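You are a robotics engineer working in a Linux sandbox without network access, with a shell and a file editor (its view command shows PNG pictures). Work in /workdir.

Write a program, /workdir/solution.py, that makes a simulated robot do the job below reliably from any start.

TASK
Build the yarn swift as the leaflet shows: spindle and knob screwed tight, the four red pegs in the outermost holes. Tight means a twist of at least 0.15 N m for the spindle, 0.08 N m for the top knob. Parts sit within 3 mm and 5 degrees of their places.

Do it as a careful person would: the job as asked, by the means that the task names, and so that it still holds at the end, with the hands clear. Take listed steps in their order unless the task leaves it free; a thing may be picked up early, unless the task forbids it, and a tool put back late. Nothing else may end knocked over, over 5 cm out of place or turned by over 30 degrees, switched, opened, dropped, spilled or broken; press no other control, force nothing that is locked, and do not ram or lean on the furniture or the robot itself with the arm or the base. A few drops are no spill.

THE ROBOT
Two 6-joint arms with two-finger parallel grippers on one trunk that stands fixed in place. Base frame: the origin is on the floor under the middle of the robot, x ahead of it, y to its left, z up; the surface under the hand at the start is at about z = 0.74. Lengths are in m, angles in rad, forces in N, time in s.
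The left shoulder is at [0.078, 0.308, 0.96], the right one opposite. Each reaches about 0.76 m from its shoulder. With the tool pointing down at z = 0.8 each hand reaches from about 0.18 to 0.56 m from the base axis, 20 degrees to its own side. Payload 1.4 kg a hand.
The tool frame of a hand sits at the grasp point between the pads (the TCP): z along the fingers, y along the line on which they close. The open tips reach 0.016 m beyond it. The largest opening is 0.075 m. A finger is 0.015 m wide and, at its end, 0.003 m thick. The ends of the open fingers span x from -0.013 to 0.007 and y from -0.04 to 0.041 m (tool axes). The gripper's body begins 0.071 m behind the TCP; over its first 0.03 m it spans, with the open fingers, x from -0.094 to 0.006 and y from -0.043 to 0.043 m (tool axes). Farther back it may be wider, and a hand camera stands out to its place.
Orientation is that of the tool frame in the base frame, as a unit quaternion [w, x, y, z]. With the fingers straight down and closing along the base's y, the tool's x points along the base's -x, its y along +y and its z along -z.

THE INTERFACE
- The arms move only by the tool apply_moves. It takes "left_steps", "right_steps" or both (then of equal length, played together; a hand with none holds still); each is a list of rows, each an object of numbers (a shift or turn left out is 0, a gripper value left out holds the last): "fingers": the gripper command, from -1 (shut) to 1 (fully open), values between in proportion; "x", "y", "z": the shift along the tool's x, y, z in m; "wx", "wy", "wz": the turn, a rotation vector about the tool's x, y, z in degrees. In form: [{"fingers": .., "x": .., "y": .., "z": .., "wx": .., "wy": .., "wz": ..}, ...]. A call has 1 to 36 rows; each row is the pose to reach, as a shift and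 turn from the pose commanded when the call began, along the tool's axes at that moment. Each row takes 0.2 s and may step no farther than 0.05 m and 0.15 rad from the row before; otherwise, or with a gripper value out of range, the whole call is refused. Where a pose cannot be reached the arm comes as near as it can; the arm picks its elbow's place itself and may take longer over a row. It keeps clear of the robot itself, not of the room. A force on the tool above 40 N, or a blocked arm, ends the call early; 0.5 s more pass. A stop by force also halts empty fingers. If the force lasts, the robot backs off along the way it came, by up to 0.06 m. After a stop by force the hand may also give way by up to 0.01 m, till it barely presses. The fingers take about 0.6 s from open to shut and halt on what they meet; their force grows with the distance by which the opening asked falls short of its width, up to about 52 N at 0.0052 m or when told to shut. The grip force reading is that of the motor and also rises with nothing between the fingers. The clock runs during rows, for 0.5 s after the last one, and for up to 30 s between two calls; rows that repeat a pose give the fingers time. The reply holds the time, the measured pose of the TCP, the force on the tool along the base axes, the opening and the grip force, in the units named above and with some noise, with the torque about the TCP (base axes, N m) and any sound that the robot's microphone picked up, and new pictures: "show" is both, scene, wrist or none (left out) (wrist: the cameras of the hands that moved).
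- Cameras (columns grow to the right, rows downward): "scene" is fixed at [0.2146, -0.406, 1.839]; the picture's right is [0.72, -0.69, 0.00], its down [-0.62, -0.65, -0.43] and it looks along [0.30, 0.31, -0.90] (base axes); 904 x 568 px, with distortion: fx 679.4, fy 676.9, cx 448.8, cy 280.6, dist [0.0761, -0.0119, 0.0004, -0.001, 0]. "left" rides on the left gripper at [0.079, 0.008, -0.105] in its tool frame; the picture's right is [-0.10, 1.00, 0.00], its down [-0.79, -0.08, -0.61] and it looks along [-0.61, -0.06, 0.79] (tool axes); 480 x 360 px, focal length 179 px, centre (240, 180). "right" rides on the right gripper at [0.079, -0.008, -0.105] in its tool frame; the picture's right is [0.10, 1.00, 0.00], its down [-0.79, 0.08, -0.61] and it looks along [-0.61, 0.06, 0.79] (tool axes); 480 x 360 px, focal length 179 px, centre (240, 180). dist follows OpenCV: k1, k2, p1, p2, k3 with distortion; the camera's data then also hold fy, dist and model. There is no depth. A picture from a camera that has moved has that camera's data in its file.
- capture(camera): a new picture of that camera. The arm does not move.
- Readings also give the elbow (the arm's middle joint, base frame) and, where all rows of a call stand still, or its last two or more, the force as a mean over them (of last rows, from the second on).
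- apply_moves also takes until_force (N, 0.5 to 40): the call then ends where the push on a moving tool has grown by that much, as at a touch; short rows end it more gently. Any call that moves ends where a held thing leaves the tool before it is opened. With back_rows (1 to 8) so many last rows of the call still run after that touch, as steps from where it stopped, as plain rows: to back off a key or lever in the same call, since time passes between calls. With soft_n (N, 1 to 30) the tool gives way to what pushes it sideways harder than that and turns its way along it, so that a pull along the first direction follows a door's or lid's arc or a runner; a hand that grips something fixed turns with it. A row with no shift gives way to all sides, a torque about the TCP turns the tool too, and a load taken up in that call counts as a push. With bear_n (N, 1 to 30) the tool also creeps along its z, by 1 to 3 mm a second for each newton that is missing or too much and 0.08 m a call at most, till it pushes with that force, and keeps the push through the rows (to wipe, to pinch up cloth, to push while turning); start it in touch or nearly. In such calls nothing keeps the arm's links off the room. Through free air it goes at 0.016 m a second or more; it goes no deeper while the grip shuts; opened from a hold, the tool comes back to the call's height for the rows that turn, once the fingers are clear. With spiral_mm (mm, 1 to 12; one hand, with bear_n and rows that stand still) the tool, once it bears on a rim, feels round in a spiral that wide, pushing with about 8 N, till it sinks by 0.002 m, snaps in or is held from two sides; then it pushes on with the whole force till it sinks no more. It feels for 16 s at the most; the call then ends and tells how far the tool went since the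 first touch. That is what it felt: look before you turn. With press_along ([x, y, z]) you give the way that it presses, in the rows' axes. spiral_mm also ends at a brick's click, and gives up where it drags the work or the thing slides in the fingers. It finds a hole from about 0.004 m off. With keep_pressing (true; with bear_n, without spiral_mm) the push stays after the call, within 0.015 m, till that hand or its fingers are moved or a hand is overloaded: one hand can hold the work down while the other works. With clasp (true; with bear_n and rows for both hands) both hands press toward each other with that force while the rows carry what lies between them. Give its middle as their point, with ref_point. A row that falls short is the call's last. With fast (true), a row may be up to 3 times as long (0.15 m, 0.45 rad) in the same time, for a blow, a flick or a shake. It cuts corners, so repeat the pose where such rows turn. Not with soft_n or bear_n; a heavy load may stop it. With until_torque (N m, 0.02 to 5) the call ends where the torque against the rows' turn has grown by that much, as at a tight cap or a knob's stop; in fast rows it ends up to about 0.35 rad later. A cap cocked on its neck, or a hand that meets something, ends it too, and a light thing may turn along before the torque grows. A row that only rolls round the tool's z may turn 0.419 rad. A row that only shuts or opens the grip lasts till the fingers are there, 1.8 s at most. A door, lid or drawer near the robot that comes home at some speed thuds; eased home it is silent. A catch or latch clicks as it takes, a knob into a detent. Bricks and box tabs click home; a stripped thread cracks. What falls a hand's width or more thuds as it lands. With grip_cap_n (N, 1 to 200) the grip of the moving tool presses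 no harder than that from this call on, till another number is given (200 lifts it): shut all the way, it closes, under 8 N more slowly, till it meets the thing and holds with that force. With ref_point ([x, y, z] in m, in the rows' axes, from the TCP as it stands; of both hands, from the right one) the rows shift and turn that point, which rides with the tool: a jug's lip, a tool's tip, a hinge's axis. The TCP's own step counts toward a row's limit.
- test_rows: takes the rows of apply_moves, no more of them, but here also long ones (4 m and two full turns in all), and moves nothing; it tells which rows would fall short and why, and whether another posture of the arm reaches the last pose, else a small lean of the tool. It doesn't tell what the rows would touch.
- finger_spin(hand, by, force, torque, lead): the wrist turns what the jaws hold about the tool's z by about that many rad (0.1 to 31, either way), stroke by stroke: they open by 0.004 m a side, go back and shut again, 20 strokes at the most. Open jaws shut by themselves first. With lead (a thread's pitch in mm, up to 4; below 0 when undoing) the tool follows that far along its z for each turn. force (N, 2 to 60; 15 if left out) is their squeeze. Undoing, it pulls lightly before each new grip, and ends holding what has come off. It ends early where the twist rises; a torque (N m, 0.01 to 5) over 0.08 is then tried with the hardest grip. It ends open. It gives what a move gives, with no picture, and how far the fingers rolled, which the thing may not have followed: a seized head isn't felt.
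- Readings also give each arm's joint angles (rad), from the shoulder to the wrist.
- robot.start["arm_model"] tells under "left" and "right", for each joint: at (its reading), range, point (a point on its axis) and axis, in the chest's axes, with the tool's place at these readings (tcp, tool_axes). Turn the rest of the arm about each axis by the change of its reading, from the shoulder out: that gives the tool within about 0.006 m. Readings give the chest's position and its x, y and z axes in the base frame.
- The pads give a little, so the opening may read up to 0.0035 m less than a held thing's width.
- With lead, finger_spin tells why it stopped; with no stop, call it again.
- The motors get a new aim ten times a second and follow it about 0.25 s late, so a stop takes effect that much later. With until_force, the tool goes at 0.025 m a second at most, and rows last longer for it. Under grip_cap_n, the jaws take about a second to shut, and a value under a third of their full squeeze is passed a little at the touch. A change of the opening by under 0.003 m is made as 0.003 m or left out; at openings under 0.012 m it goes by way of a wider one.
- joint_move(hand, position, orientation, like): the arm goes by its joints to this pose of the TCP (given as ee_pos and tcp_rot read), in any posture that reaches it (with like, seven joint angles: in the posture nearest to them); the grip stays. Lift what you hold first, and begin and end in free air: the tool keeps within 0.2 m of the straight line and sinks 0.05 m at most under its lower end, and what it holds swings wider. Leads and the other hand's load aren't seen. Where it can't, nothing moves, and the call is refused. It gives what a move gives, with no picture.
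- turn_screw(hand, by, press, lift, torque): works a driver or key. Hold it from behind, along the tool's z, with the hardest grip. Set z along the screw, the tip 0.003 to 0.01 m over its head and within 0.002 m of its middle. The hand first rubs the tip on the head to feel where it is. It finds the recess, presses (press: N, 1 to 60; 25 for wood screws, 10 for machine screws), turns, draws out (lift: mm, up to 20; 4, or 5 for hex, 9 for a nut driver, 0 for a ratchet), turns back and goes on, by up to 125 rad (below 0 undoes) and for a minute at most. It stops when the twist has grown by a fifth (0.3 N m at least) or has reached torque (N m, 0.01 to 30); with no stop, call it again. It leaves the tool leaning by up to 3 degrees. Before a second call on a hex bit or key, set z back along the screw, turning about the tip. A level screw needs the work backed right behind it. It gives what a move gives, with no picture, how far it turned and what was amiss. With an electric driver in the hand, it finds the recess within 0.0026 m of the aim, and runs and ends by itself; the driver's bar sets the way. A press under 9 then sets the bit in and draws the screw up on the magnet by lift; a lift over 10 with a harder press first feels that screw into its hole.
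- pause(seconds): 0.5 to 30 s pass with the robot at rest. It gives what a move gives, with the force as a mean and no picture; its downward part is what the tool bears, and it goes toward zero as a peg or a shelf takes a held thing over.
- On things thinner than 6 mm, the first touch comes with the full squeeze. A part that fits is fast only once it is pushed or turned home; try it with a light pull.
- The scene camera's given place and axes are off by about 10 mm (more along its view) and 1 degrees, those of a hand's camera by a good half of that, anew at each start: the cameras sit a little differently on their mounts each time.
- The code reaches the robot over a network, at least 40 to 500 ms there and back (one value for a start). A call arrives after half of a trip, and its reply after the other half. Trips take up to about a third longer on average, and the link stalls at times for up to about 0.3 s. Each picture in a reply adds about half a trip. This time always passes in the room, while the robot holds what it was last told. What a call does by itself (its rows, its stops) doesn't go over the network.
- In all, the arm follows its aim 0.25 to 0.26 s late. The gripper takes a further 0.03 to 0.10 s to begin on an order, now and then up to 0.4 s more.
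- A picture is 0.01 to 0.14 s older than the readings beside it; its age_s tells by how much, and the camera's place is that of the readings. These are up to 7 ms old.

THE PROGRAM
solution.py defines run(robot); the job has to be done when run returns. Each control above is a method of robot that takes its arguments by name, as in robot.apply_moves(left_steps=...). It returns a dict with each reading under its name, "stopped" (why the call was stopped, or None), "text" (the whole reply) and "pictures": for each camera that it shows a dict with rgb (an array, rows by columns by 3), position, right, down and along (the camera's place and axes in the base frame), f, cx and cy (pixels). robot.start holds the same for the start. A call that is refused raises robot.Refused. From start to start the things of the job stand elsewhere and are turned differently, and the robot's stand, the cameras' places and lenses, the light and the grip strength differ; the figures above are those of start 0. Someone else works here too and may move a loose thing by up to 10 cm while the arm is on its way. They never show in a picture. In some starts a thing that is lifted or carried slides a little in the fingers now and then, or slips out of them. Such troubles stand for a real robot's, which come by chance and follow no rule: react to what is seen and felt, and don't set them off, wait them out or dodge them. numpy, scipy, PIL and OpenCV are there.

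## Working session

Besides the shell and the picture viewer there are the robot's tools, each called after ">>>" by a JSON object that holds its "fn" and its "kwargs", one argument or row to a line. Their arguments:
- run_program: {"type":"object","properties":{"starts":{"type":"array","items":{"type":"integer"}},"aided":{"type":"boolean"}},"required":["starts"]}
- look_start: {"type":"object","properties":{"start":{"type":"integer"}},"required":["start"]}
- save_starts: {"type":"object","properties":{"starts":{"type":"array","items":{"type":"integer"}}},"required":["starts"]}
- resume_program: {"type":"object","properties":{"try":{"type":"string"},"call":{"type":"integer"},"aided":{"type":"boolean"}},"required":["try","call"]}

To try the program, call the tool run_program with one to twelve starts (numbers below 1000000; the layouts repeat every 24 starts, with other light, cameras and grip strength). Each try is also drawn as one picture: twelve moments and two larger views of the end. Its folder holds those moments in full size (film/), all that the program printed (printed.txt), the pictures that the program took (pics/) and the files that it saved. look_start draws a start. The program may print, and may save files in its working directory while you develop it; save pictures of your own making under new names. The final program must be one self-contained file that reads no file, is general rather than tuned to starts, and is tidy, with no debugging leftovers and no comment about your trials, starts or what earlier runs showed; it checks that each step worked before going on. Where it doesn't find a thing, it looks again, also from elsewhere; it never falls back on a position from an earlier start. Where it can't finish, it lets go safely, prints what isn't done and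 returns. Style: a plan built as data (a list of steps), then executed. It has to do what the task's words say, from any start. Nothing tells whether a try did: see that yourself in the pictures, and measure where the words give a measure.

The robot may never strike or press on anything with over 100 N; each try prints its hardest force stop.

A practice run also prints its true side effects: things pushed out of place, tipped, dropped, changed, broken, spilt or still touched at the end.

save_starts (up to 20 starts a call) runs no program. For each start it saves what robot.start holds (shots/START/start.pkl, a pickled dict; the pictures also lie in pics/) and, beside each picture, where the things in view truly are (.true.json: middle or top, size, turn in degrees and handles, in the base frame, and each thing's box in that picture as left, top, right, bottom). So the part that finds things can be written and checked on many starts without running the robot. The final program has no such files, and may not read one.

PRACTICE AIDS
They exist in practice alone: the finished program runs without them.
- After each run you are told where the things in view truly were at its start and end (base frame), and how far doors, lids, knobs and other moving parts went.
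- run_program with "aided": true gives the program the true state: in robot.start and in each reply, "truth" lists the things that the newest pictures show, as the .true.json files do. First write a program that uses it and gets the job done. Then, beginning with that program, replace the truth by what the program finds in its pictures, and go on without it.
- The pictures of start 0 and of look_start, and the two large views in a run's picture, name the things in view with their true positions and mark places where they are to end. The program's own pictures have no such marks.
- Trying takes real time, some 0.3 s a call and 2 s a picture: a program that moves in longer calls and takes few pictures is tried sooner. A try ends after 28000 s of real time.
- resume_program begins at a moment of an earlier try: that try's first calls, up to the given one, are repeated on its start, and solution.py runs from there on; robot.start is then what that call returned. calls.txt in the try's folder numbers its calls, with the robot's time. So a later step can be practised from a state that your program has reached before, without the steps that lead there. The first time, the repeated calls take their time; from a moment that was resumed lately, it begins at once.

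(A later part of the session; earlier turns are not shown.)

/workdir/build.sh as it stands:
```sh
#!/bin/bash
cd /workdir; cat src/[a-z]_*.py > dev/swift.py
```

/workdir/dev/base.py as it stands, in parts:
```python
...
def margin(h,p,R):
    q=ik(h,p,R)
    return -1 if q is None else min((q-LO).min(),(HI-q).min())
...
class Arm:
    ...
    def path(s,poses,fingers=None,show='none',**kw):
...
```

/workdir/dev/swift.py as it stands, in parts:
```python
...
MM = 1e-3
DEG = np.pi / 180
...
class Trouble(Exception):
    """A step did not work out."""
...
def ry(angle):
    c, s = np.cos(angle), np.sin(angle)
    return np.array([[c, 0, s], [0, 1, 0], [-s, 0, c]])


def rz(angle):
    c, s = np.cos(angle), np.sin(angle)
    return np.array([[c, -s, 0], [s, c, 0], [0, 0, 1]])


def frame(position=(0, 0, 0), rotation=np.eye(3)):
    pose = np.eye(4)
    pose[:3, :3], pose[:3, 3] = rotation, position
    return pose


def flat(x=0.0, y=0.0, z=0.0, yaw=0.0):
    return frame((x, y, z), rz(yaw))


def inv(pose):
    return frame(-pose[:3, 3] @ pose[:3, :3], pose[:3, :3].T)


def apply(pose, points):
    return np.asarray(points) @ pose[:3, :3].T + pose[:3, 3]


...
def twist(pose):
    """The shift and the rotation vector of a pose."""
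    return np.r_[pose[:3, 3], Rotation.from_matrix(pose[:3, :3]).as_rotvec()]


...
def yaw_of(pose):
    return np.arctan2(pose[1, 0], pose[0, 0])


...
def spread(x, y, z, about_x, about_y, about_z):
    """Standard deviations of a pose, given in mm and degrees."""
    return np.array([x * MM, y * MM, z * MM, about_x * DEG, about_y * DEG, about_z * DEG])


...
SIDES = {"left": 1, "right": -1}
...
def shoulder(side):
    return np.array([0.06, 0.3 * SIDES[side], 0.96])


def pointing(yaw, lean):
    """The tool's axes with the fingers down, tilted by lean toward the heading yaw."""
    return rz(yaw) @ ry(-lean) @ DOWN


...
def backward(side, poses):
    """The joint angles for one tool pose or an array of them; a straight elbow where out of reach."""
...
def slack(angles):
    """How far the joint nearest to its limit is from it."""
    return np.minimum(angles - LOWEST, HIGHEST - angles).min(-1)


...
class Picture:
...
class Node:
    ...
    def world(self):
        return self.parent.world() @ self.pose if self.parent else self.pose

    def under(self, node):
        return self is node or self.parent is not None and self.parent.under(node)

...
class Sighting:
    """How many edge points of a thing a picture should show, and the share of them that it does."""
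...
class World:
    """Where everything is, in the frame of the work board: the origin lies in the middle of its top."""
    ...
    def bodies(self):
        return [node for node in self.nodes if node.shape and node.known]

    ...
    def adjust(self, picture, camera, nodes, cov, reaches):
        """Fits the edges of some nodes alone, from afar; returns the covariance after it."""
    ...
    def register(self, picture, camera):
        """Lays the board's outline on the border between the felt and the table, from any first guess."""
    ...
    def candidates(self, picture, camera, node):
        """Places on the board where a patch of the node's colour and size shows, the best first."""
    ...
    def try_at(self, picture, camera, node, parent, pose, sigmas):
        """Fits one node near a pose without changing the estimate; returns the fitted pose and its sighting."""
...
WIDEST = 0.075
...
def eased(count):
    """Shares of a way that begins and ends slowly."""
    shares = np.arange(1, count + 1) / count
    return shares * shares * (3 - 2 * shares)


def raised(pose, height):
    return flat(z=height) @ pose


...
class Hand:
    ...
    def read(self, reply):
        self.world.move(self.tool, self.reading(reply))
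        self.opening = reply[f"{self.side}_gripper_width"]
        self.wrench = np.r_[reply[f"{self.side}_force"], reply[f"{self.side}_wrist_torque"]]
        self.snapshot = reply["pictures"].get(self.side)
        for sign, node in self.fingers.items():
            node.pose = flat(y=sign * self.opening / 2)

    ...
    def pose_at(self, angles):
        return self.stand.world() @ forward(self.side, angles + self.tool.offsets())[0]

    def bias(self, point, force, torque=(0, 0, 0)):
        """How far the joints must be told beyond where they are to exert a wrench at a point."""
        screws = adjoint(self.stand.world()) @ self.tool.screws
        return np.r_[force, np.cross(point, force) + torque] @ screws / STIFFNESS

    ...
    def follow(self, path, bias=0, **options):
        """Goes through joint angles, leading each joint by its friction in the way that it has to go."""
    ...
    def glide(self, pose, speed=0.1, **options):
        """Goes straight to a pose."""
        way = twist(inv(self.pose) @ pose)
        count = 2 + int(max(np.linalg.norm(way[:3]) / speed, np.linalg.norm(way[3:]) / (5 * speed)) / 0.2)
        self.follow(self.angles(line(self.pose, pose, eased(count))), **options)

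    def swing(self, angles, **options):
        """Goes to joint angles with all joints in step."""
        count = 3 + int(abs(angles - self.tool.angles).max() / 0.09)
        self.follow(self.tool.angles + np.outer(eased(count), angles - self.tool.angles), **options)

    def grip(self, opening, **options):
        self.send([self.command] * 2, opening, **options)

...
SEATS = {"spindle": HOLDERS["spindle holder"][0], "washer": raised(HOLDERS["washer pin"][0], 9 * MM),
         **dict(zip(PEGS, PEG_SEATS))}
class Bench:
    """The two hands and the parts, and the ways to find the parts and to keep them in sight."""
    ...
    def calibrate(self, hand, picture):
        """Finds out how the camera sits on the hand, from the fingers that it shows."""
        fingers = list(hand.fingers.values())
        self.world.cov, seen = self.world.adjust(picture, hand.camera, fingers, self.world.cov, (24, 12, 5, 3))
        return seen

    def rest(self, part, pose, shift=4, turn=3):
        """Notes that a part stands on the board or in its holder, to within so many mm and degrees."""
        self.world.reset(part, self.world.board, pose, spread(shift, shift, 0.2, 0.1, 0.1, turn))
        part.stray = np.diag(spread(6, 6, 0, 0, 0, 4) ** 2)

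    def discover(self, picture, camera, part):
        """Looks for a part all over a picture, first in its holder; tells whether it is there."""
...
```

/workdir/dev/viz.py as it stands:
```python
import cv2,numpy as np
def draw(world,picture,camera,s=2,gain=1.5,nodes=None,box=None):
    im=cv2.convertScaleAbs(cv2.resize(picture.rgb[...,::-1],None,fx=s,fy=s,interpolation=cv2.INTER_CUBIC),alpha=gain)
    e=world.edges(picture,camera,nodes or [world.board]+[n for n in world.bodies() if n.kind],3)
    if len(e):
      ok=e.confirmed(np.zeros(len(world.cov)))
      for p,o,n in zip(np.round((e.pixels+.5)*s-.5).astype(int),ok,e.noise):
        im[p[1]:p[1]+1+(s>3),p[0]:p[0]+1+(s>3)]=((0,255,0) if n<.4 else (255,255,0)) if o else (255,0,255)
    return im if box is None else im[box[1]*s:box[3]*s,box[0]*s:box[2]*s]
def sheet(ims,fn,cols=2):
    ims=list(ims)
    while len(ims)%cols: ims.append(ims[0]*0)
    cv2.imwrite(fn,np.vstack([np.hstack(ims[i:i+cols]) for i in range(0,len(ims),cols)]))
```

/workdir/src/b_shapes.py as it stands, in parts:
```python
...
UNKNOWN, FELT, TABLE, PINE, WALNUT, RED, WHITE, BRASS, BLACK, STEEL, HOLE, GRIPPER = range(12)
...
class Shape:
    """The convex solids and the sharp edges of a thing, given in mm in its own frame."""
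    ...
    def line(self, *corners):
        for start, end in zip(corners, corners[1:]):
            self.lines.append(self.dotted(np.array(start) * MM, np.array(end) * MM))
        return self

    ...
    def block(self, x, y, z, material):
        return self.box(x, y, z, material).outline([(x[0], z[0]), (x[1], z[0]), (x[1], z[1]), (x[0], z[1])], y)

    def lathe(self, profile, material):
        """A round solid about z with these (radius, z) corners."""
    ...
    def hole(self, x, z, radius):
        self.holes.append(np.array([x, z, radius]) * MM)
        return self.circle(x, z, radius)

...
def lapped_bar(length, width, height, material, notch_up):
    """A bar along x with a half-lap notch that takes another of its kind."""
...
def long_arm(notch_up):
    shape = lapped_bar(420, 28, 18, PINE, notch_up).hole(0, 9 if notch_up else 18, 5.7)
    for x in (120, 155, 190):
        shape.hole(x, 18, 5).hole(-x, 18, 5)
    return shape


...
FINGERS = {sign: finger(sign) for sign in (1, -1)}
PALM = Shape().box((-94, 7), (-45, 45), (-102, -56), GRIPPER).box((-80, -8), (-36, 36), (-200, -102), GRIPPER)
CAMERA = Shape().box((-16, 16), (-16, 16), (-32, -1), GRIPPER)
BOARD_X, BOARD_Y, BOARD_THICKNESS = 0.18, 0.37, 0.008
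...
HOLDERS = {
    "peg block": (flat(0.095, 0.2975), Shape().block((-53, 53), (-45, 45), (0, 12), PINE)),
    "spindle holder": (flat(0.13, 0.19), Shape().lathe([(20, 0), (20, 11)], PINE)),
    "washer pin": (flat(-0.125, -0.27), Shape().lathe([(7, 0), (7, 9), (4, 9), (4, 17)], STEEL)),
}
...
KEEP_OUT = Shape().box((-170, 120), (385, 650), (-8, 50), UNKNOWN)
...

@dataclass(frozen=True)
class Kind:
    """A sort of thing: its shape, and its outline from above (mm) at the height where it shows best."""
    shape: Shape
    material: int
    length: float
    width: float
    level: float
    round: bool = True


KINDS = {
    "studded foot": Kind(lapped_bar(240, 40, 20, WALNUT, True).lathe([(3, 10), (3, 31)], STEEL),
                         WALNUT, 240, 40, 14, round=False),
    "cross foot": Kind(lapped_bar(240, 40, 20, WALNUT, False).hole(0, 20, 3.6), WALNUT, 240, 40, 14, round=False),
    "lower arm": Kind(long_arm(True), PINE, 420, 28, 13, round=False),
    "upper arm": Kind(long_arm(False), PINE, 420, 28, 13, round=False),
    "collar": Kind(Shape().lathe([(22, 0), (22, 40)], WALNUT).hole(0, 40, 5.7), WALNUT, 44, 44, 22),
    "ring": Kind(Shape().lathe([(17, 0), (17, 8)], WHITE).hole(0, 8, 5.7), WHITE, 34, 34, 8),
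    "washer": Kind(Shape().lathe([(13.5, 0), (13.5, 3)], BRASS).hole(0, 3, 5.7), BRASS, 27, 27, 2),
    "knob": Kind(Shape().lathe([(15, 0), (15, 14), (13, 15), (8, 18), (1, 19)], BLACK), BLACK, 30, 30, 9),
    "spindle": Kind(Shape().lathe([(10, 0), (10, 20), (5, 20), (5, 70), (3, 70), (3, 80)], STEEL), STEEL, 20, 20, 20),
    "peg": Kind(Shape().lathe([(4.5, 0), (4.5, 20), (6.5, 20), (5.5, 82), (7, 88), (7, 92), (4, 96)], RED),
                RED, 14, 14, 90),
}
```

```bash
cd /workdir && python - <<'E'
p='src/b_shapes.py';s=open(p).read()
s=s.replace("block((-53, 53), (-45, 45), (0, 12), PINE)","block((-55, 55), (-47.5, 47.5), (0, 14), PINE)")
s=s.replace("[(7, 0), (7, 9), (4, 9), (4, 17)]","[(7, 0), (7, 9), (3.5, 9), (3.5, 17)]")
i=s.index('@dataclass(frozen=True)')
s=s[:i]+'''@dataclass(frozen=True)
class Kind:
    """A sort of thing. Lengths are in mm, heights count from its underside."""
    shape: Shape
    material: int
    length: float           # its outline from above ...
    width: float
    level: float            # ... at the height where that shows best
    girth: float            # how wide it is between the fingers
    tips: float             # the height of the fingertips when they hold it
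    waist: float            # the height of the middle of the grip
    offsets: tuple = (0,)   # how far along it from its middle the grip may lie

    @property
    def round(self):
        return self.length == self.width


FOOT = dict(material=WALNUT, length=240, width=40, level=14, girth=40, tips=3, waist=11, offsets=(-55, -38, 38, 55))
ARM = dict(material=PINE, length=420, width=28, level=13, girth=28, tips=2.5, waist=10, offsets=(-50, -32, 32, 50))
KINDS = {
    "studded foot": Kind(lapped_bar(240, 40, 20, WALNUT, True).lathe([(3, 10), (3, 31)], STEEL), **FOOT),
    "cross foot": Kind(lapped_bar(240, 40, 20, WALNUT, False).hole(0, 20, 3.6), **FOOT),
    "lower arm": Kind(long_arm(True), **ARM),
    "upper arm": Kind(long_arm(False), **ARM),
    "collar": Kind(Shape().lathe([(22, 0), (22, 40)], WALNUT).hole(0, 40, 5.4), WALNUT, 44, 44, 22, 44, 10, 24),
    "ring": Kind(Shape().lathe([(17, 0), (17, 8)], WHITE).hole(0, 8, 5.4), WHITE, 34, 34, 8, 34, 1, 5),
    "washer": Kind(Shape().lathe([(13.4, 0), (13.4, 3)], BRASS).hole(0, 3, 5.4), BRASS, 27, 27, 2, 27, -2, 1.5),
    "knob": Kind(Shape().lathe([(15, 0), (15, 11), (13.8, 15), (9, 18), (1, 19)], BLACK), BLACK, 30, 30, 9, 30, 2, 8),
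    "spindle": Kind(Shape().lathe([(10, 0), (10, 20), (4.9, 20), (4.9, 70), (2.8, 70), (2.8, 80)], STEEL),
                    STEEL, 20, 20, 20, 10, 34, 50),
    "peg": Kind(Shape().lathe([(4.5, 0), (4.5, 20), (6.8, 20), (5.8, 81), (7.6, 87), (7.3, 92), (4.5, 95.5)], RED),
                RED, 15, 15, 90, 13, 54, 70),
}
'''
s=s.replace("shape = lapped_bar(420, 28, 18, PINE, notch_up)","shape = lapped_bar(420, 28.2, 18, PINE, notch_up)")
open(p,'w').write(s)
p='src/f_bench.py';s=open(p).read()
s=s.replace("spread(shift, shift, 0.2, 0.1, 0.1, turn)","spread(shift, shift, 0.03, 0.02, 0.02, turn)")
s+='''
    def look(self, hand, *focus):
        """Corrects the estimate with a new picture from a hand; returns how the first focus was seen."""
        self.picture = hand.picture()
        self.sightings = self.world.observe(self.picture, hand.camera, focus)
        return self.sightings.get(focus[0], Sighting()) if focus else None

    def other(self, hand):
        return self.hands[1 - self.hands.index(hand)]

    def park(self, hand):
        pose = frame((0.26, 0.46 * SIDES[hand.side], 0.97), pointing(0.6 * SIDES[hand.side], 0.1))
        angles = backward(hand.side, pose)
        if abs(angles - hand.tool.angles).max() > 0.05:
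            hand.follow(way_to(hand, hand.pose_at(angles)))

    def travel(self, hand, pose, opening=None):
        """Takes a hand over everything to a pose, with the other hand out of its way."""
        self.park(self.other(hand))
        hand.follow(way_to(hand, pose), opening=opening, show="wrist")

    def view(self, hand, point, distance=0.3):
        """Moves a hand so that its camera sees a point well; returns False where it cannot."""
        poses = vantages(hand, point, distance)
        if len(poses):
            self.travel(hand, poses[0], None if hand.held else WIDEST)
        return len(poses) > 0

    def search(self, hand):
        """Looks for all the parts that are not known yet in a new picture."""
        self.look(hand)
        found = [part for part in self.parts.values() if not part.known and self.discover(self.picture, hand.camera, part)]
        for part in found:
            self.world.cov, _ = self.world.adjust(self.picture, hand.camera, [part], self.world.cov, (3,))

    def survey(self):
        for hand in self.hands:
            picture = hand.picture()
            self.calibrate(hand, picture)
            if hand is self.hands[0]:
                self.world.register(picture, hand.camera)
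        for hand, spots in zip(self.hands[::-1], ([(0.07, 0.25), (-0.04, 0.08)], [(0.0, -0.3), (0.02, -0.14)])):
            for spot in spots:
                if self.view(hand, np.r_[spot, 0]):
                    if spot == spots[0]:
                        self.world.register(hand.picture(), hand.camera)
                    self.search(hand)
'''
open(p,'w').write(s)
p='src/d_hands.py';s=open(p).read()
s=s.replace('''    def bias(self''','''    def cloud(self, opening):
        """Points on the hand in the tool's axes, with the fingers this far apart."""
        fingers = [shape.cloud + (0, sign * opening / 2, 0) for sign, shape in FINGERS.items()]
        return np.vstack([*fingers, PALM.cloud, apply(self.camera.pose, CAMERA.cloud)])

    def bias(self''')
i=s.index('    def swing(');j=s.index('    def grip(')
s=s[:i]+s[j:]
open(p,'w').write(s)
E
cat > src/e_planning.py <<'E'

# ---------------------------------------------------------------------------------------------
# Planning
# ---------------------------------------------------------------------------------------------

LEANS = np.arange(0, 41, 5) * DEG
PLAY = 0.018    # how much wider than a part the fingers open for it


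class Terrain:
    """The height of the things on the table, each widened by a margin."""
    CELL, CORNER, SIZE = 0.002, np.array([-0.5, -0.85]), np.array([500, 850])

    def __init__(self, world, margin, without=()):
        solids = KEEP_OUT.solids + [apply(node.world(), solid) for node in world.bodies() for solid in node.shape.solids
                                    if node.under(world.board) and not any(map(node.under, without))]
        heights = np.full(self.SIZE, -BOARD_THICKNESS, np.float32)
        for solid in sorted(solids, key=lambda points: points[:, 2].max()):
            cv2.fillConvexPoly(heights, cv2.convexHull(self.cells(solid)[:, ::-1].copy()), float(solid[:, 2].max()))
        size = 2 * round(margin / self.CELL) + 1
        self.heights = cv2.dilate(heights, cv2.getStructuringElement(cv2.MORPH_ELLIPSE, (size, size)))

    def cells(self, points):
        return np.clip(np.round((points[..., :2] - self.CORNER) / self.CELL), 0, self.SIZE - 1).astype(np.int32)

    def clearance(self, poses, cloud):
        """How high the lowest point of a cloud is over the terrain, for each of its poses."""
        points = cloud @ np.swapaxes(poses[..., :3, :3], -1, -2) + poses[..., None, :3, 3]
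        cells = self.cells(points)
        return (points[..., 2] - self.heights[cells[..., 0], cells[..., 1]]).min(-1)


def outward(hand, point):
    """The heading from a hand's shoulder to a point."""
    x, y, _ = point - apply(hand.stand.world(), shoulder(hand.side))
    return np.arctan2(y, x)


def leaning_out(hand, pose):
    """The joint angles for a pose, with the tool leaned outward as far as its reach asks for."""
    heading = rz(outward(hand, pose[:3, 3]))
    angles = hand.angles(np.array([frame(pose[:3, 3], heading @ ry(-lean) @ heading.T @ pose[:3, :3])
                                   for lean in np.arange(0, 45, 1.5) * DEG]))
    return angles[np.argmax(np.minimum(slack(angles), 0.03))]


def way_to(hand, goal):
    """Joint angles that lead a hand and its load up, across and down to a pose, as low as is safe."""
    terrain, start, cloud = Terrain(hand.world, 0.012), hand.pose, hand.cloud(max(hand.opening, 0.06))
    if hand.held:
        cloud = np.vstack([hand.cloud(hand.opening), apply(hand.held.pose, hand.held.shape.cloud)])
    for height in np.arange(min(start[2, 3], goal[2, 3]), 0.32, 0.012):
        tops = [raised(pose, max(height - pose[2, 3], 0)) for pose in (start, goal)]
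        up, over = (leaning_out(hand, pose) for pose in tops)
        across = up + np.outer(eased(3 + int(abs(over - up).max() / 0.075)), over - up)
        if terrain.clearance(np.array([hand.pose_at(angles) for angles in [up, *across]]), cloud).min() > 0.012:
            break
    else:
        raise Trouble(f"the {hand.side} hand has no free way")
    rise, fall = ([leaning_out(hand, pose) for pose in line(a, b, eased(3 + int(abs(b - a)[2, 3] / 0.02)))]
                  if abs(b - a)[2, 3] > MM else [] for a, b in ((start, tops[0]), (tops[1], goal)))
    return [*rise, *across, *fall]


def vantages(hand, point, distance):
    """Poses from which a hand's camera sees a point in front of the fingers, the easiest first."""
    sight = np.array([-np.sin(0.35), 0, np.cos(0.35)]) * distance + hand.camera.pose[:3, 3]
    axes = [pointing(outward(hand, point) + turn * DEG, lean * DEG) for turn in (0, 35, -35) for lean in range(-5, 45, 5)]
    poses = np.array([frame(point - rotation @ sight, rotation) for rotation in axes])
    free = Terrain(hand.world, 0.012).clearance(poses, hand.cloud(WIDEST)) > 0.02
    return poses[free & (slack(hand.angles(poses)) > 0.06)]


def holding(kind, lean, offset):
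    """The tool's pose in the frame of a part that it holds."""
    height = kind.tips + 16 * np.cos(lean) + 6 * np.sin(lean)
    waist = max(kind.waist, kind.tips + 6 * np.sin(lean) + 2)
    return frame(np.array([offset - (height - waist) * np.tan(lean), 0, height]) * MM, pointing(0, lean))


def turns(kind):
    """The turns about its own z that leave a part the same."""
    return np.array([flat(yaw=yaw * DEG) for yaw in range(0, 360, 10 if kind.round else 180)])


class Room:
    """Rates tool poses by how freely a hand stands there and at some height over them."""

    def __init__(self, world, without=()):
        self.tight, self.wide = (Terrain(world, margin, without) for margin in (0.003, 0.009))

    def strain(self, hand, poses, opening, rise):
        angles = hand.angles(np.stack([poses, raised(poses, rise)]))
        spare = slack(angles).min(0)
        strain = np.where(spare > 0.04, 0.25 * angles[0, ..., 5] ** 2 + 0.05 / np.maximum(spare, 0.04), np.inf)
        near = poses[spare > 0.04]
        strain[spare > 0.04] += (np.where(self.tight.clearance(near, hand.cloud(opening)) > -2.5 * MM, 0, np.inf)
                                 + (self.wide.clearance(near, hand.cloud(opening)[-PALM.cloud.size // 3:]) < 0.008))
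        return strain


@dataclass
class Carry:
    """Which hand takes a part, the tool's poses where it takes it and puts it, and how hard that is."""
    strain: float = np.inf
    hand: Hand = None
    take: np.ndarray = None
    put: np.ndarray = None


def best_carry(hands, kind, start, goal, rise, rooms):
    """The easiest way for one hand to take a part at start and put it at goal, coming down from rise."""
    ways = list(product(LEANS, kind.offsets))
    holds = np.array([holding(kind, *way) for way in ways])
    awkward = np.array([(lean / (22 * DEG)) ** 2 + (offset / 70) ** 2 + 0.3 * (offset < 0) for lean, offset in ways])
    takes, puts = (pose @ turns(kind) @ holds[:, None] for pose in (start, goal))
    best = Carry()
    for hand in hands:
        taking = rooms[0].strain(hand, takes, kind.girth * MM + PLAY, 0.04)
        putting = rooms[1].strain(hand, puts, kind.girth * MM + PLAY / 2, rise)
        strains = awkward + taking.min(1) + putting.min(1)
        way = strains.argmin()
        if strains[way] < best.strain:
            best = Carry(strains[way], hand, takes[way, taking[way].argmin()], puts[way, putting[way].argmin()])
    return best
E
./build.sh
cat > dev/harness.py <<'E'
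import pickle,time,sys,os,cv2
import numpy as np
import swift
from viz import draw
np.set_printoptions(precision=2,suppress=True,linewidth=200)
class Logged:
    """robot wrapper that records each call"""
    def __init__(s,robot,n0=0):
        s.robot=robot;s.start=robot.start;s.Refused=robot.Refused;s.log=[];s.n=n0;s.last=robot.start;s.things=[]
        s.note(robot.start)
    def note(s,r):
        if r.get('truth'): s.things=r['truth']
    def __getattr__(s,name):
        if name.startswith('__'): raise AttributeError(name)
        f=getattr(s.robot,name)
        def call(**kw):
            r=f(**kw);s.n+=1;s.log.append((s.n,name,kw,{k:v for k,v in r.items() if k!='pictures'}));s.note(r)
            if name!='capture':
                s.last=r
                ex=[l for l in r['text'].split('\n') if l and not (':' in l and l.split(':')[0] in r)]
                if ex or r['stopped']: print(f'   [{s.n}]',name,r['stopped'],ex)
            return r
        return call
    def save(s): pickle.dump(s.log,open('log.pkl','wb'))
SHAPES={**{k:v.shape for k,v in swift.KINDS.items()},**{k:v[1] for k,v in swift.HOLDERS.items()},'board':swift.BOARD,'table':swift.TABLE_TOP,'palm':swift.PALM,'cam':swift.CAMERA,'f1':swift.FINGERS[1],'f-1':swift.FINGERS[-1]}
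class P(pickle.Pickler):
    def persistent_id(s,o):
        if isinstance(o,Logged): return ('robot','')
        if isinstance(o,swift.Shape): return ('shape',next(k for k,v in SHAPES.items() if v is o))
        if isinstance(o,swift.Kind): return ('kind',next(k for k,v in swift.KINDS.items() if v is o))
        if isinstance(o,swift.Picture): return ('pic',dict(rgb=cv2.imencode('.png',o.rgb.astype(np.uint8))[1].tobytes(),f=o.focal,cx=o.centre[0]+.5,cy=o.centre[1]+.5))
def dump(o,fn):
    with open(fn,'wb') as f: P(f).dump(o)
def load(fn,robot=None):
    class U(pickle.Unpickler):
        def persistent_load(s,p):
            k,v=p
            if k=='pic': return swift.Picture(dict(v,rgb=cv2.imdecode(np.frombuffer(v['rgb'],np.uint8),1)))
            return robot if k=='robot' else SHAPES[v] if k=='shape' else swift.KINDS[v]
    return U(open(fn,'rb')).load()
def snap(b,extra=None):
    r=b.hands[0].robot;os.makedirs('snap',exist_ok=True);dump((b,extra),f'snap/{r.n}.pkl');return r.n
def resume(robot,run,n):
    r=Logged(robot,n);b,extra=load(f'/workdir/runs/{run}/snap/{n}.pkl',r);return r,b,extra
def watch(verbose=False):
    """save the state before each observation, for offline replay"""
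    orig=swift.World.observe;os.makedirs('obs',exist_ok=True)
    def observe(W,pic,cam,focus=()):
        n=ROBOT[0].n;dump((W,pic,cam,focus),f'obs/{n:04d}.pkl')
        before=cam.parent.world();seen=orig(W,pic,cam,focus)
        tot=sum(v.count for v in seen.values()) or 1
        if verbose: print(f'   look[{n}] all {sum(v.count*v.share for v in seen.values())/tot:.2f} tool',(swift.twist(swift.inv(before)@cam.parent.world())*1e3).round(1),*[f'{k.name} {v.count} {v.share:.2f}'+' STRAYED'*v.strayed for k,v in seen.items() if k in focus or v.strayed])
        return seen
    swift.World.observe=observe
ROBOT=[None]
E
cat > solution.py <<'E'
import sys; sys.path.insert(0,'/workdir/dev')
from swift import *
from harness import *
def run(robot):
    robot=ROBOT[0]=Logged(robot);watch(True);b=Bench(robot);W=b.world
    try:
        b.survey();print([k for k,n in b.parts.items() if not n.known]);print('snap',snap(b))
        h=b.hands[0];out=[]
        for lean,xy in ((0,(-.025,-.17)),(20,(-.02,-.05))):
            p=np.r_[xy,0];G=frame(p+[0,0,(16*np.cos(lean*DEG)+6*np.sin(lean*DEG))*MM],pointing(outward(h,p),lean*DEG))
            b.travel(h,raised(G,.04),0.03);b.look(h);h.glide(raised(G,.008),show='wrist');b.look(h)
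            for z in (4,2,0,-2,-4,-6,-9,-12,-16,-20,-10,0,6):
                h.glide(raised(G,z*MM));e=(h.pose-G)[:3,3]*1e3;print(z,e,'lag',(h.command-h.tool.angles)*1e3,h.wrench)
                out.append((h.command,h.tool.angles,h.wrench))
                if z in(-2,-20): b.look(h);print('    seen',(h.pose-G)[:3,3]*1e3)
            for F in (2,4,8,12,0):
                h.follow([h.angles(G)]*3,bias=h.bias(G[:3,3],[0,0,-F]));print('F',F,(h.pose-G)[:3,3]*1e3,'lag',(h.command-h.tool.angles)*1e3,h.wrench)
                out.append((h.command,h.tool.angles,h.wrench))
            h.glide(raised(G,.04))
        pickle.dump(out,open('out.pkl','wb'))
    finally: robot.save()
E
```

```text
(no output)
```

>>> {"fn": "run_program", "kwargs": {
  "starts": [8],
  "aided": true
}}

```text
start 8: the program ran to its end; ended at 93 s after 54 calls; force stops 0; side effects: none; picture: runs/010_start8/film.png
truly, at the start (base frame, m): studded foot middle [0.485, 0.0, 0.763], turned -90.0 degrees; cross foot middle [0.475, -0.335, 0.758], turned 0.0 degrees; wooden collar middle [0.555, -0.152, 0.768], turned -46.0 degrees; bearing ring middle [0.55, -0.265, 0.752], turned -90.0 degrees; lower arm middle [0.278, 0.0, 0.757], turned -90.0 degrees; upper arm middle [0.338, 0.0, 0.757], turned -90.0 degrees; brass washer middle [0.305, -0.27, 0.758], turned -90.0 degrees; skein peg middle [0.56, 0.325, 0.796], turned -90.0 degrees; skein peg middle [0.49, 0.325, 0.796], turned -90.0 degrees; skein peg middle [0.56, 0.27, 0.796], turned -90.0 degrees; skein peg middle [0.49, 0.27, 0.796], turned -90.0 degrees; spindle middle [0.56, 0.19, 0.788], turned -90.0 degrees; top knob middle [0.45, -0.255, 0.757], turned -90.0 degrees; tea towel middle [0.402, 0.501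, 0.76], its own corners [[0.445, 0.488, 0.741], [0.481, 0.608, 0.742], [0.404, 0.588, 0.742], [0.287, 0.444, 0.741]], 24% lying open; work board middle [0.43, 0.0, 0.752], turned -90.0 degrees; swift leaflet middle [0.737, -0.325, 0.873], turned -90.0 degrees
truly, at the end (base frame, m): studded foot middle [0.485, 0.0, 0.763], turned -90.0 degrees; cross foot middle [0.475, -0.335, 0.758], turned 0.0 degrees; wooden collar middle [0.555, -0.152, 0.768], turned -46.0 degrees; bearing ring middle [0.55, -0.265, 0.752], turned -90.0 degrees; lower arm middle [0.278, 0.0, 0.757], turned -90.0 degrees; upper arm middle [0.338, 0.0, 0.757], turned -90.0 degrees; brass washer middle [0.305, -0.27, 0.758], turned -90.0 degrees; skein peg middle [0.56, 0.325, 0.796], turned -90.0 degrees; skein peg middle [0.49, 0.325, 0.796], turned -90.0 degrees; skein peg middle [0.56, 0.27, 0.796], turned -90.0 degrees; skein peg middle [0.49, 0.27, 0.796], turned -90.0 degrees; spindle middle [0.56, 0.19, 0.788], turned -90.0 degrees; top knob middle [0.45, -0.255, 0.757], turned -90.0 degrees; work board middle [0.43, 0.0, 0.752], turned -90.0 degrees; tea towel middle [0.402, 0.501, 0.76], its own corners [[0.445, 0.488, 0.741], [0.481, 0.608, 0.742], [0.404, 0.588, 0.742], [0.287, 0.444, 0.741]], 24% lying open; swift leaflet middle [0.737, -0.325, 0.873], turned -90.0 degrees
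.43 -0.72  1.23] lag [ -0.07  43.06  23.68 -44.95   4.48   3.38] [-0.6  -0.5  10.2  -0.22  0.06 -0.02]
F 12 [-0.    0.69  0.37] lag [  0.22  57.04  31.45 -60.27   2.71   3.  ] [ 0.6   0.2  13.4  -0.14  0.18 -0.01]
F 0 [ 0.74 -0.39  3.44] lag [ -0.76  -1.98   9.25 -14.16   4.17   4.22] [ 2.    1.2   1.7  -0.07  0.04  0.02]
   look[32] all 0.87 tool [ 2.5 -2.5  2.   7.3 11.6 -4. ]
   look[33] all 0.85 tool [ 0.4 -2.1 -1.2  1.7  1.7 -0.6]
4 [ 0.21 -0.59  3.7 ] lag [  3.96   7.85  13.3  -14.15  -1.32  -4.22] [ 0.5   0.1   1.3  -0.03  0.06  0.01]
2 [-0.85 -0.4   1.73] lag [ 2.08  8.12  2.49 -3.46  3.49  1.03] [ 1.2   1.    1.1  -0.04  0.04  0.  ]
0 [1.37 0.2  1.49] lag [-0.83 15.36 -5.25 -2.64  4.06  3.52] [-2.6  -1.7   1.6  -0.01  0.05  0.01]
-2 [2.13 0.6  1.02] lag [-0.05 17.55  9.88 -6.82  5.55  0.85] [ 0.2   0.9   4.7  -0.14  0.12  0.  ]
   look[38] all 0.82 tool [ 0.1  0.8 -0.4 -1.1 -0.1 -3. ]
    seen [1.43 1.1  1.31]
-4 [1.61 0.73 1.1 ] lag [ -0.21  23.82   9.52 -12.23   4.07  -0.84] [-0.4   0.3   5.4  -0.12  0.12 -0.02]
-6 [1.25 1.3  0.8 ] lag [  1.    27.85  11.11 -17.93   4.28   2.12] [-1.4  -0.5   7.3  -0.18  0.15 -0.02]
-9 [1.81 0.48 0.3 ] lag [ -0.48  34.41  12.17 -25.42   3.93   0.64] [-1.5  -0.2   8.1  -0.2   0.18 -0.04]
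-12 [ 1.08  1.53 -0.01] lag [  1.22  41.13  14.08 -34.06   3.23  -0.28] [-1.2  -1.3  10.2  -0.2   0.18  0.01]
-16 [ 1.83  0.63 -0.31] lag [ -1.1   50.62  16.09 -45.41   4.1    2.69] [-2.2  -0.3  10.9  -0.27  0.2   0.01]
-20 [ 1.19  1.48 -1.21] lag [  1.65  58.78  17.5  -55.     2.87   0.1 ] [-4.2  -3.8  13.7  -0.23  0.18 -0.03]
   look[45] all 0.81 tool [-0.8 -0.5 -2.4 -0.1 -0.8 -0.2]
    seen [1.42 1.05 1.32]
-10 [1.61 1.   2.29] lag [  0.23  42.01  13.93 -33.82   3.07  -3.13] [-1.2  -1.   10.6  -0.22  0.19 -0.04]
0 [1.6  1.05 3.65] lag [ 0.75 20.4   6.89  1.48  2.61 -3.27] [-2.4  -1.4   3.5  -0.1  -0.05  0.02]
6 [1.18 0.72 5.55] lag [ -0.27 -13.29  -6.58  11.59   3.52  -4.27] [ 1.3   1.4  -1.8   0.02 -0.06 -0.01]
F 2 [0.49 0.26 2.92] lag [-0.87 26.98 10.53  0.82  4.68 -1.13] [ 1.6   0.7   5.9  -0.21  0.14  0.  ]
F 4 [-0.19  0.85  2.51] lag [-1.49 35.36 12.6   8.93  2.24  4.91] [-1.7  -2.3   6.8  -0.1   0.03  0.  ]
F 8 [-0.41  0.29  1.49] lag [-1.83 51.6  27.9  23.35 -5.66  1.9 ] [-0.5  -0.1  10.3  -0.15  0.17 -0.02]
F 12 [-0.89  0.3   0.64] lag [ 0.16 70.28 38.65 43.32 -5.61 -1.32] [ 1.2   1.   13.7  -0.27  0.2   0.02]
F 0 [ 1.35 -0.35  3.72] lag [  0.16  17.93  -1.66 -11.39  -0.71   3.03] [-2.7  -1.2   2.2  -0.06  0.   -0.04]
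```

```bash
cd /workdir && head -32 runs/010_start8/printed.txt; cat > dev/show.py <<'E'
"""show.py run n1 n2 ... [-s scale] [-b x0,y0,x1,y1]: replays observations and draws them"""
import sys,glob; sys.path.insert(0,'/workdir/dev')
from harness import *
from swift import *
from viz import *
import argparse
a=argparse.ArgumentParser();a.add_argument('run');a.add_argument('n',nargs='+',type=int);a.add_argument('-s',type=int,default=1);a.add_argument('-b');a.add_argument('-c',type=int,default=3);a.add_argument('-raw',action='store_true');a.add_argument('-pre',action='store_true');a.add_argument('-g',type=float,default=1.5);a=a.parse_args()
d=glob.glob(f'/workdir/runs/{a.run}*')[0];ims=[]
have=sorted(int(f[-8:-4]) for f in glob.glob(d+'/obs/*.pkl'))
for n in a.n:
    n=min(have,key=lambda k:abs(k-n));W,pic,cam,focus=load(f'{d}/obs/{n:04d}.pkl')
    if not a.pre:
        seen=W.observe(pic,cam,focus);print(n,{k.name:(v.count,round(float(v.share),2))+('S',)*v.strayed for k,v in seen.items() if v.count>25})
    box=a.b and list(map(int,a.b.split(',')))
    im=draw(W,pic,cam,a.s,a.g,nodes=[W.table] if a.raw else [W.board,*W.holders]+[k for k in W.bodies() if k.kind],box=box,dots=not a.raw).copy()
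    cv2.putText(im,str(n),(4,16),0,.55,(0,255,255),1);ims.append(im)
sheet(ims,'/workdir/tmp/w.png',min(a.c,len(ims)))
E
sed -i 's/nodes=None,box=None):/nodes=None,box=None,dots=True):/; s/    if len(e):/    if len(e) and dots:/' dev/viz.py; python dev/show.py 010 38 12 -s 4 -b 150,90,330,230
```

```text
   look[3] all 0.71 tool [ 1.7 -1.5 -2.1 -1.4  3.6  2.5]
   look[4] all 0.86 tool [ 3.5  0.5  1.1  1.9 -2.7  3.9]
   look[7] all 0.83 tool [-1.7  1.1 -2.7  1.  12.  -1. ]
   look[8] all 0.79 tool [ 0.7 -1.2  2.   5.7  7.9  0.1]
['knob']
snap 8
   look[9] all 0.80 tool [ 0.6  0.4  0.7  2.1  9.  -5.1]
   look[10] all 0.83 tool [ 0.2 -0.6 -1.4  2.9 -1.1 -0.2]
4 [0.01 0.41 4.54] lag [-0.41 11.11 10.08 -9.5   3.52 -1.22] [ 0.2   0.    1.9   0.   -0.01 -0.01]
2 [ 0.61 -0.96  1.82] lag [ 1.26  9.18  9.73 -7.23 -2.32 -0.75] [-1.    1.8   1.4  -0.05  0.08 -0.02]
0 [ 0.44 -0.21  1.  ] lag [  4.22  11.05  11.17 -10.89  -3.67  -5.16] [-0.6   0.7   3.   -0.02  0.02 -0.02]
-2 [ 0.64 -0.39  0.7 ] lag [  4.47  15.2   13.06 -16.34  -3.33  -5.17] [ 1.4   0.4   3.7  -0.07  0.1   0.02]
   look[15] all 0.81 tool [ 0.4 -0.5 -0.6  2.1  0.1 -0.2]
    seen [ 0.47 -0.99  1.31]
-4 [0.02 0.22 1.23] lag [  1.19  23.84  10.4  -20.32   5.35  -6.27] [-0.5  -0.2   5.1  -0.01  0.08  0.05]
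-6 [ 0.4  -0.78  0.81] lag [ -1.23  27.69  11.18 -24.91   5.49  -5.57] [ 0.9  -0.1   6.6  -0.03  0.09  0.03]
-9 [-0.25  0.34  0.28] lag [  0.75  34.23  11.55 -31.71   5.64  -3.74] [-0.3  -0.5   8.4  -0.04  0.13  0.04]
-12 [ 0.34 -0.87 -0.  ] lag [ -1.94  40.17  14.1  -40.59   7.4   -1.12] [-1.5   0.3   9.2  -0.13  0.15  0.02]
-16 [-0.03 -0.12 -0.36] lag [  0.99  47.63  18.17 -54.01   7.25  -4.01] [-1.1  -0.6  10.9  -0.06  0.18  0.03]
-20 [ 0.45 -1.12 -0.88] lag [ -0.56  56.1   20.06 -64.4    6.93  -4.79] [-3.3  -1.3  13.5  -0.13  0.16  0.01]
   look[22] all 0.82 tool [-0.   0.2 -2.2 -1.8 -0.3  0.4]
    seen [ 0.43 -0.96  1.3 ]
-10 [-0.04  0.35  2.18] lag [  1.19  40.51  14.66 -41.04   4.99  -3.76] [-0.8   0.1   8.9  -0.12  0.12 -0.01]
0 [ 0.34 -0.19  3.33] lag [ -2.69  19.2    9.39 -14.67   5.46   1.02] [ 1.1  -0.5   4.3  -0.14  0.1   0.03]
6 [-1.29 -0.3   5.48] lag [ -1.22 -15.23  -2.31  -3.32   5.75   1.03] [-0.3  -0.4  -2.4  -0.02  0.02  0.01]
F 2 [ 0.21 -0.37  2.61] lag [ -1.25  22.36  12.7  -22.78   4.24   1.19] [ 0.    0.5   5.4  -0.09  0.01 -0.01]
F 4 [-0.04  0.66  1.88] lag [  0.13  28.01  16.85 -29.24   3.9    3.9 ] [-1.3  -1.    7.3  -0.05  0.03 -0.03]
F 8 [ 0.43 -0.72  1.23] lag [ -0.07  43.06  23.68 -44.95   4.48   3.38] [-0.6  -0.5  10.2  -0.22  0.06 -0.02]
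F 12 [-0.    0.69  0.37] lag [  0.22  57.04  31.45 -60.27   2.71   3.  ] [ 0.6   0.2  13.4  -0.14  0.18 -0.01]
F 0 [ 0.74 -0.39  3.44] lag [ -0.76  -1.98   9.25 -14.16   4.17   4.22] [ 2.    1.2   1.7  -0.07  0.04  0.02]
   look[32] all 0.87 tool [ 2.5 -2.5  2.   7.3 11.6 -4. ]
   look[33] all 0.85 tool [ 0.4 -2.1 -1.2  1.7  1.7 -0.6]
38 {'board': (39, 0.69), 'cross foot': (137, 0.74), 'lower arm': (100, 0.94), 'upper arm': (257, 0.78), 'collar': (204, 0.87)}
10 {'peg block': (109, 0.83), 'studded foot': (144, 0.69), 'cross foot': (70, 0.91), 'lower arm': (136, 1.0), 'upper arm': (241, 0.75), 'ring': (105, 0.77), 'spindle': (77, 0.83), 'peg 1': (30, 0.9), 'peg 2': (42, 0.95), 'peg 3': (33, 0.94), 'peg 4': (55, 0.85)}
```

View /workdir/tmp/w.png

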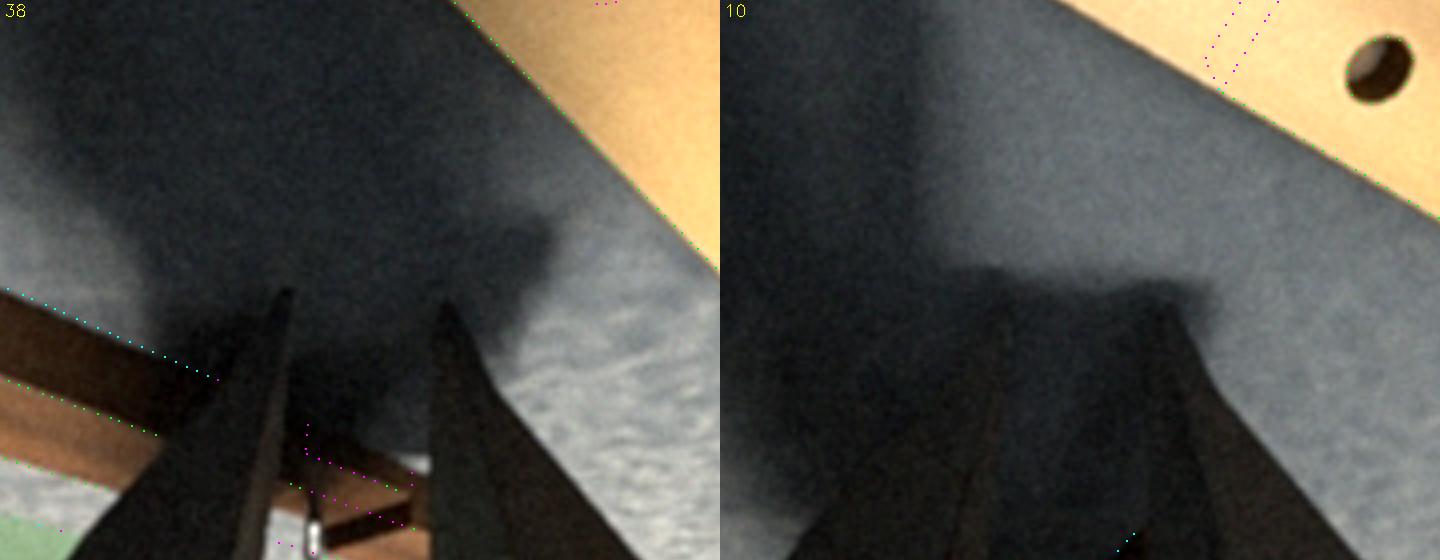

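```bash
cd /workdir && cat > tmp/t7.py <<'E'
import sys,glob; sys.path.insert(0,'/workdir/dev')
from harness import *
from swift import *
run=glob.glob(f'runs/{sys.argv[1]}*')[0]
for n in map(int,sys.argv[2:]):
    W,pic,cam,focus=load(f'{run}/obs/{n:04d}.pkl');W.observe(pic,cam,focus);print('--',n)
    for p in W.nodes:
        if p.kind and not p.known and p.name not in SEATS:
            for g in W.candidates(pic,cam,p):
                pose,seen=W.try_at(pic,cam,p,W.board,g,spread(5,5,.3,0,0,0 if p.kind.round else 3))
                if seen.share>.55 or p.name=='knob':print(p.name,(pose[:3,3]*1e3).round(),round(yaw_of(pose)/DEG),seen.count,round(seen.share,2),round(seen.score))
E
python tmp/t7.py 010 3 4 7 8; python dev/show.py 010 3 4 7 8 9 10 >/dev/null
```

```text
-- 3
studded foot [56.  4. -1.] 90 175 0.75 89
cross foot [56.  0. -0.] 90 155 0.77 83
lower arm [-91. 157.  -0.] 91 129 0.78 71
upper arm [-91. 157.  -0.] 91 127 0.8 77
collar [ 124. -141.   -0.] 0 92 0.98 88
ring [ 119. -248.   -0.] 0 54 0.61 12
knob [ 242. -117.   -8.] 0 15 0.13 -11
knob [157. 352.  -0.] 0 40 0.45 -4
knob [125. 351.   0.] 0 42 0.29 -18
knob [ 63. 351.  -0.] 0 52 0.33 -18
knob [154. 236.  -0.] 0 38 0.39 -8
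-- 4
lower arm [-152.   -1.    0.] 90 228 0.84 156
knob [-234.   55.   -8.] 0 50 0.34 -16
knob [-225. -422.   -8.] 0 22 0.14 -16
knob [95. 18.  0.] 0 27 0.44 -3
knob [ 23. 110.   0.] 0 38 0.18 -24
knob [-228. -312.   -8.] 0 52 0.1 -42
-- 7
studded foot [  46. -335.   -1.] 180 150 0.77 80
ring [ 121. -265.   -0.] 0 50 0.8 30
knob [ 104. -302.   -0.] 0 43 0.58 7
knob [ 236. -564.   -8.] 0 43 0.26 -21
knob [  49. -352.   -0.] 0 47 0.34 -15
knob [ 229. -365.   -8.] 0 25 0.36 -7
knob [  57. -542.   -8.] 0 52 0.13 -38
-- 8
knob [-226.   61.   -8.] 0 58 0.07 -50
knob [-226.   36.   -8.] 0 62 0.08 -52
knob [-226.   14.   -8.] 0 46 0.11 -36
knob [-31. 438.  -8.] 0 42 0.21 -24
knob [ 68. 450.  -8.] 0 17 0.06 -15
```

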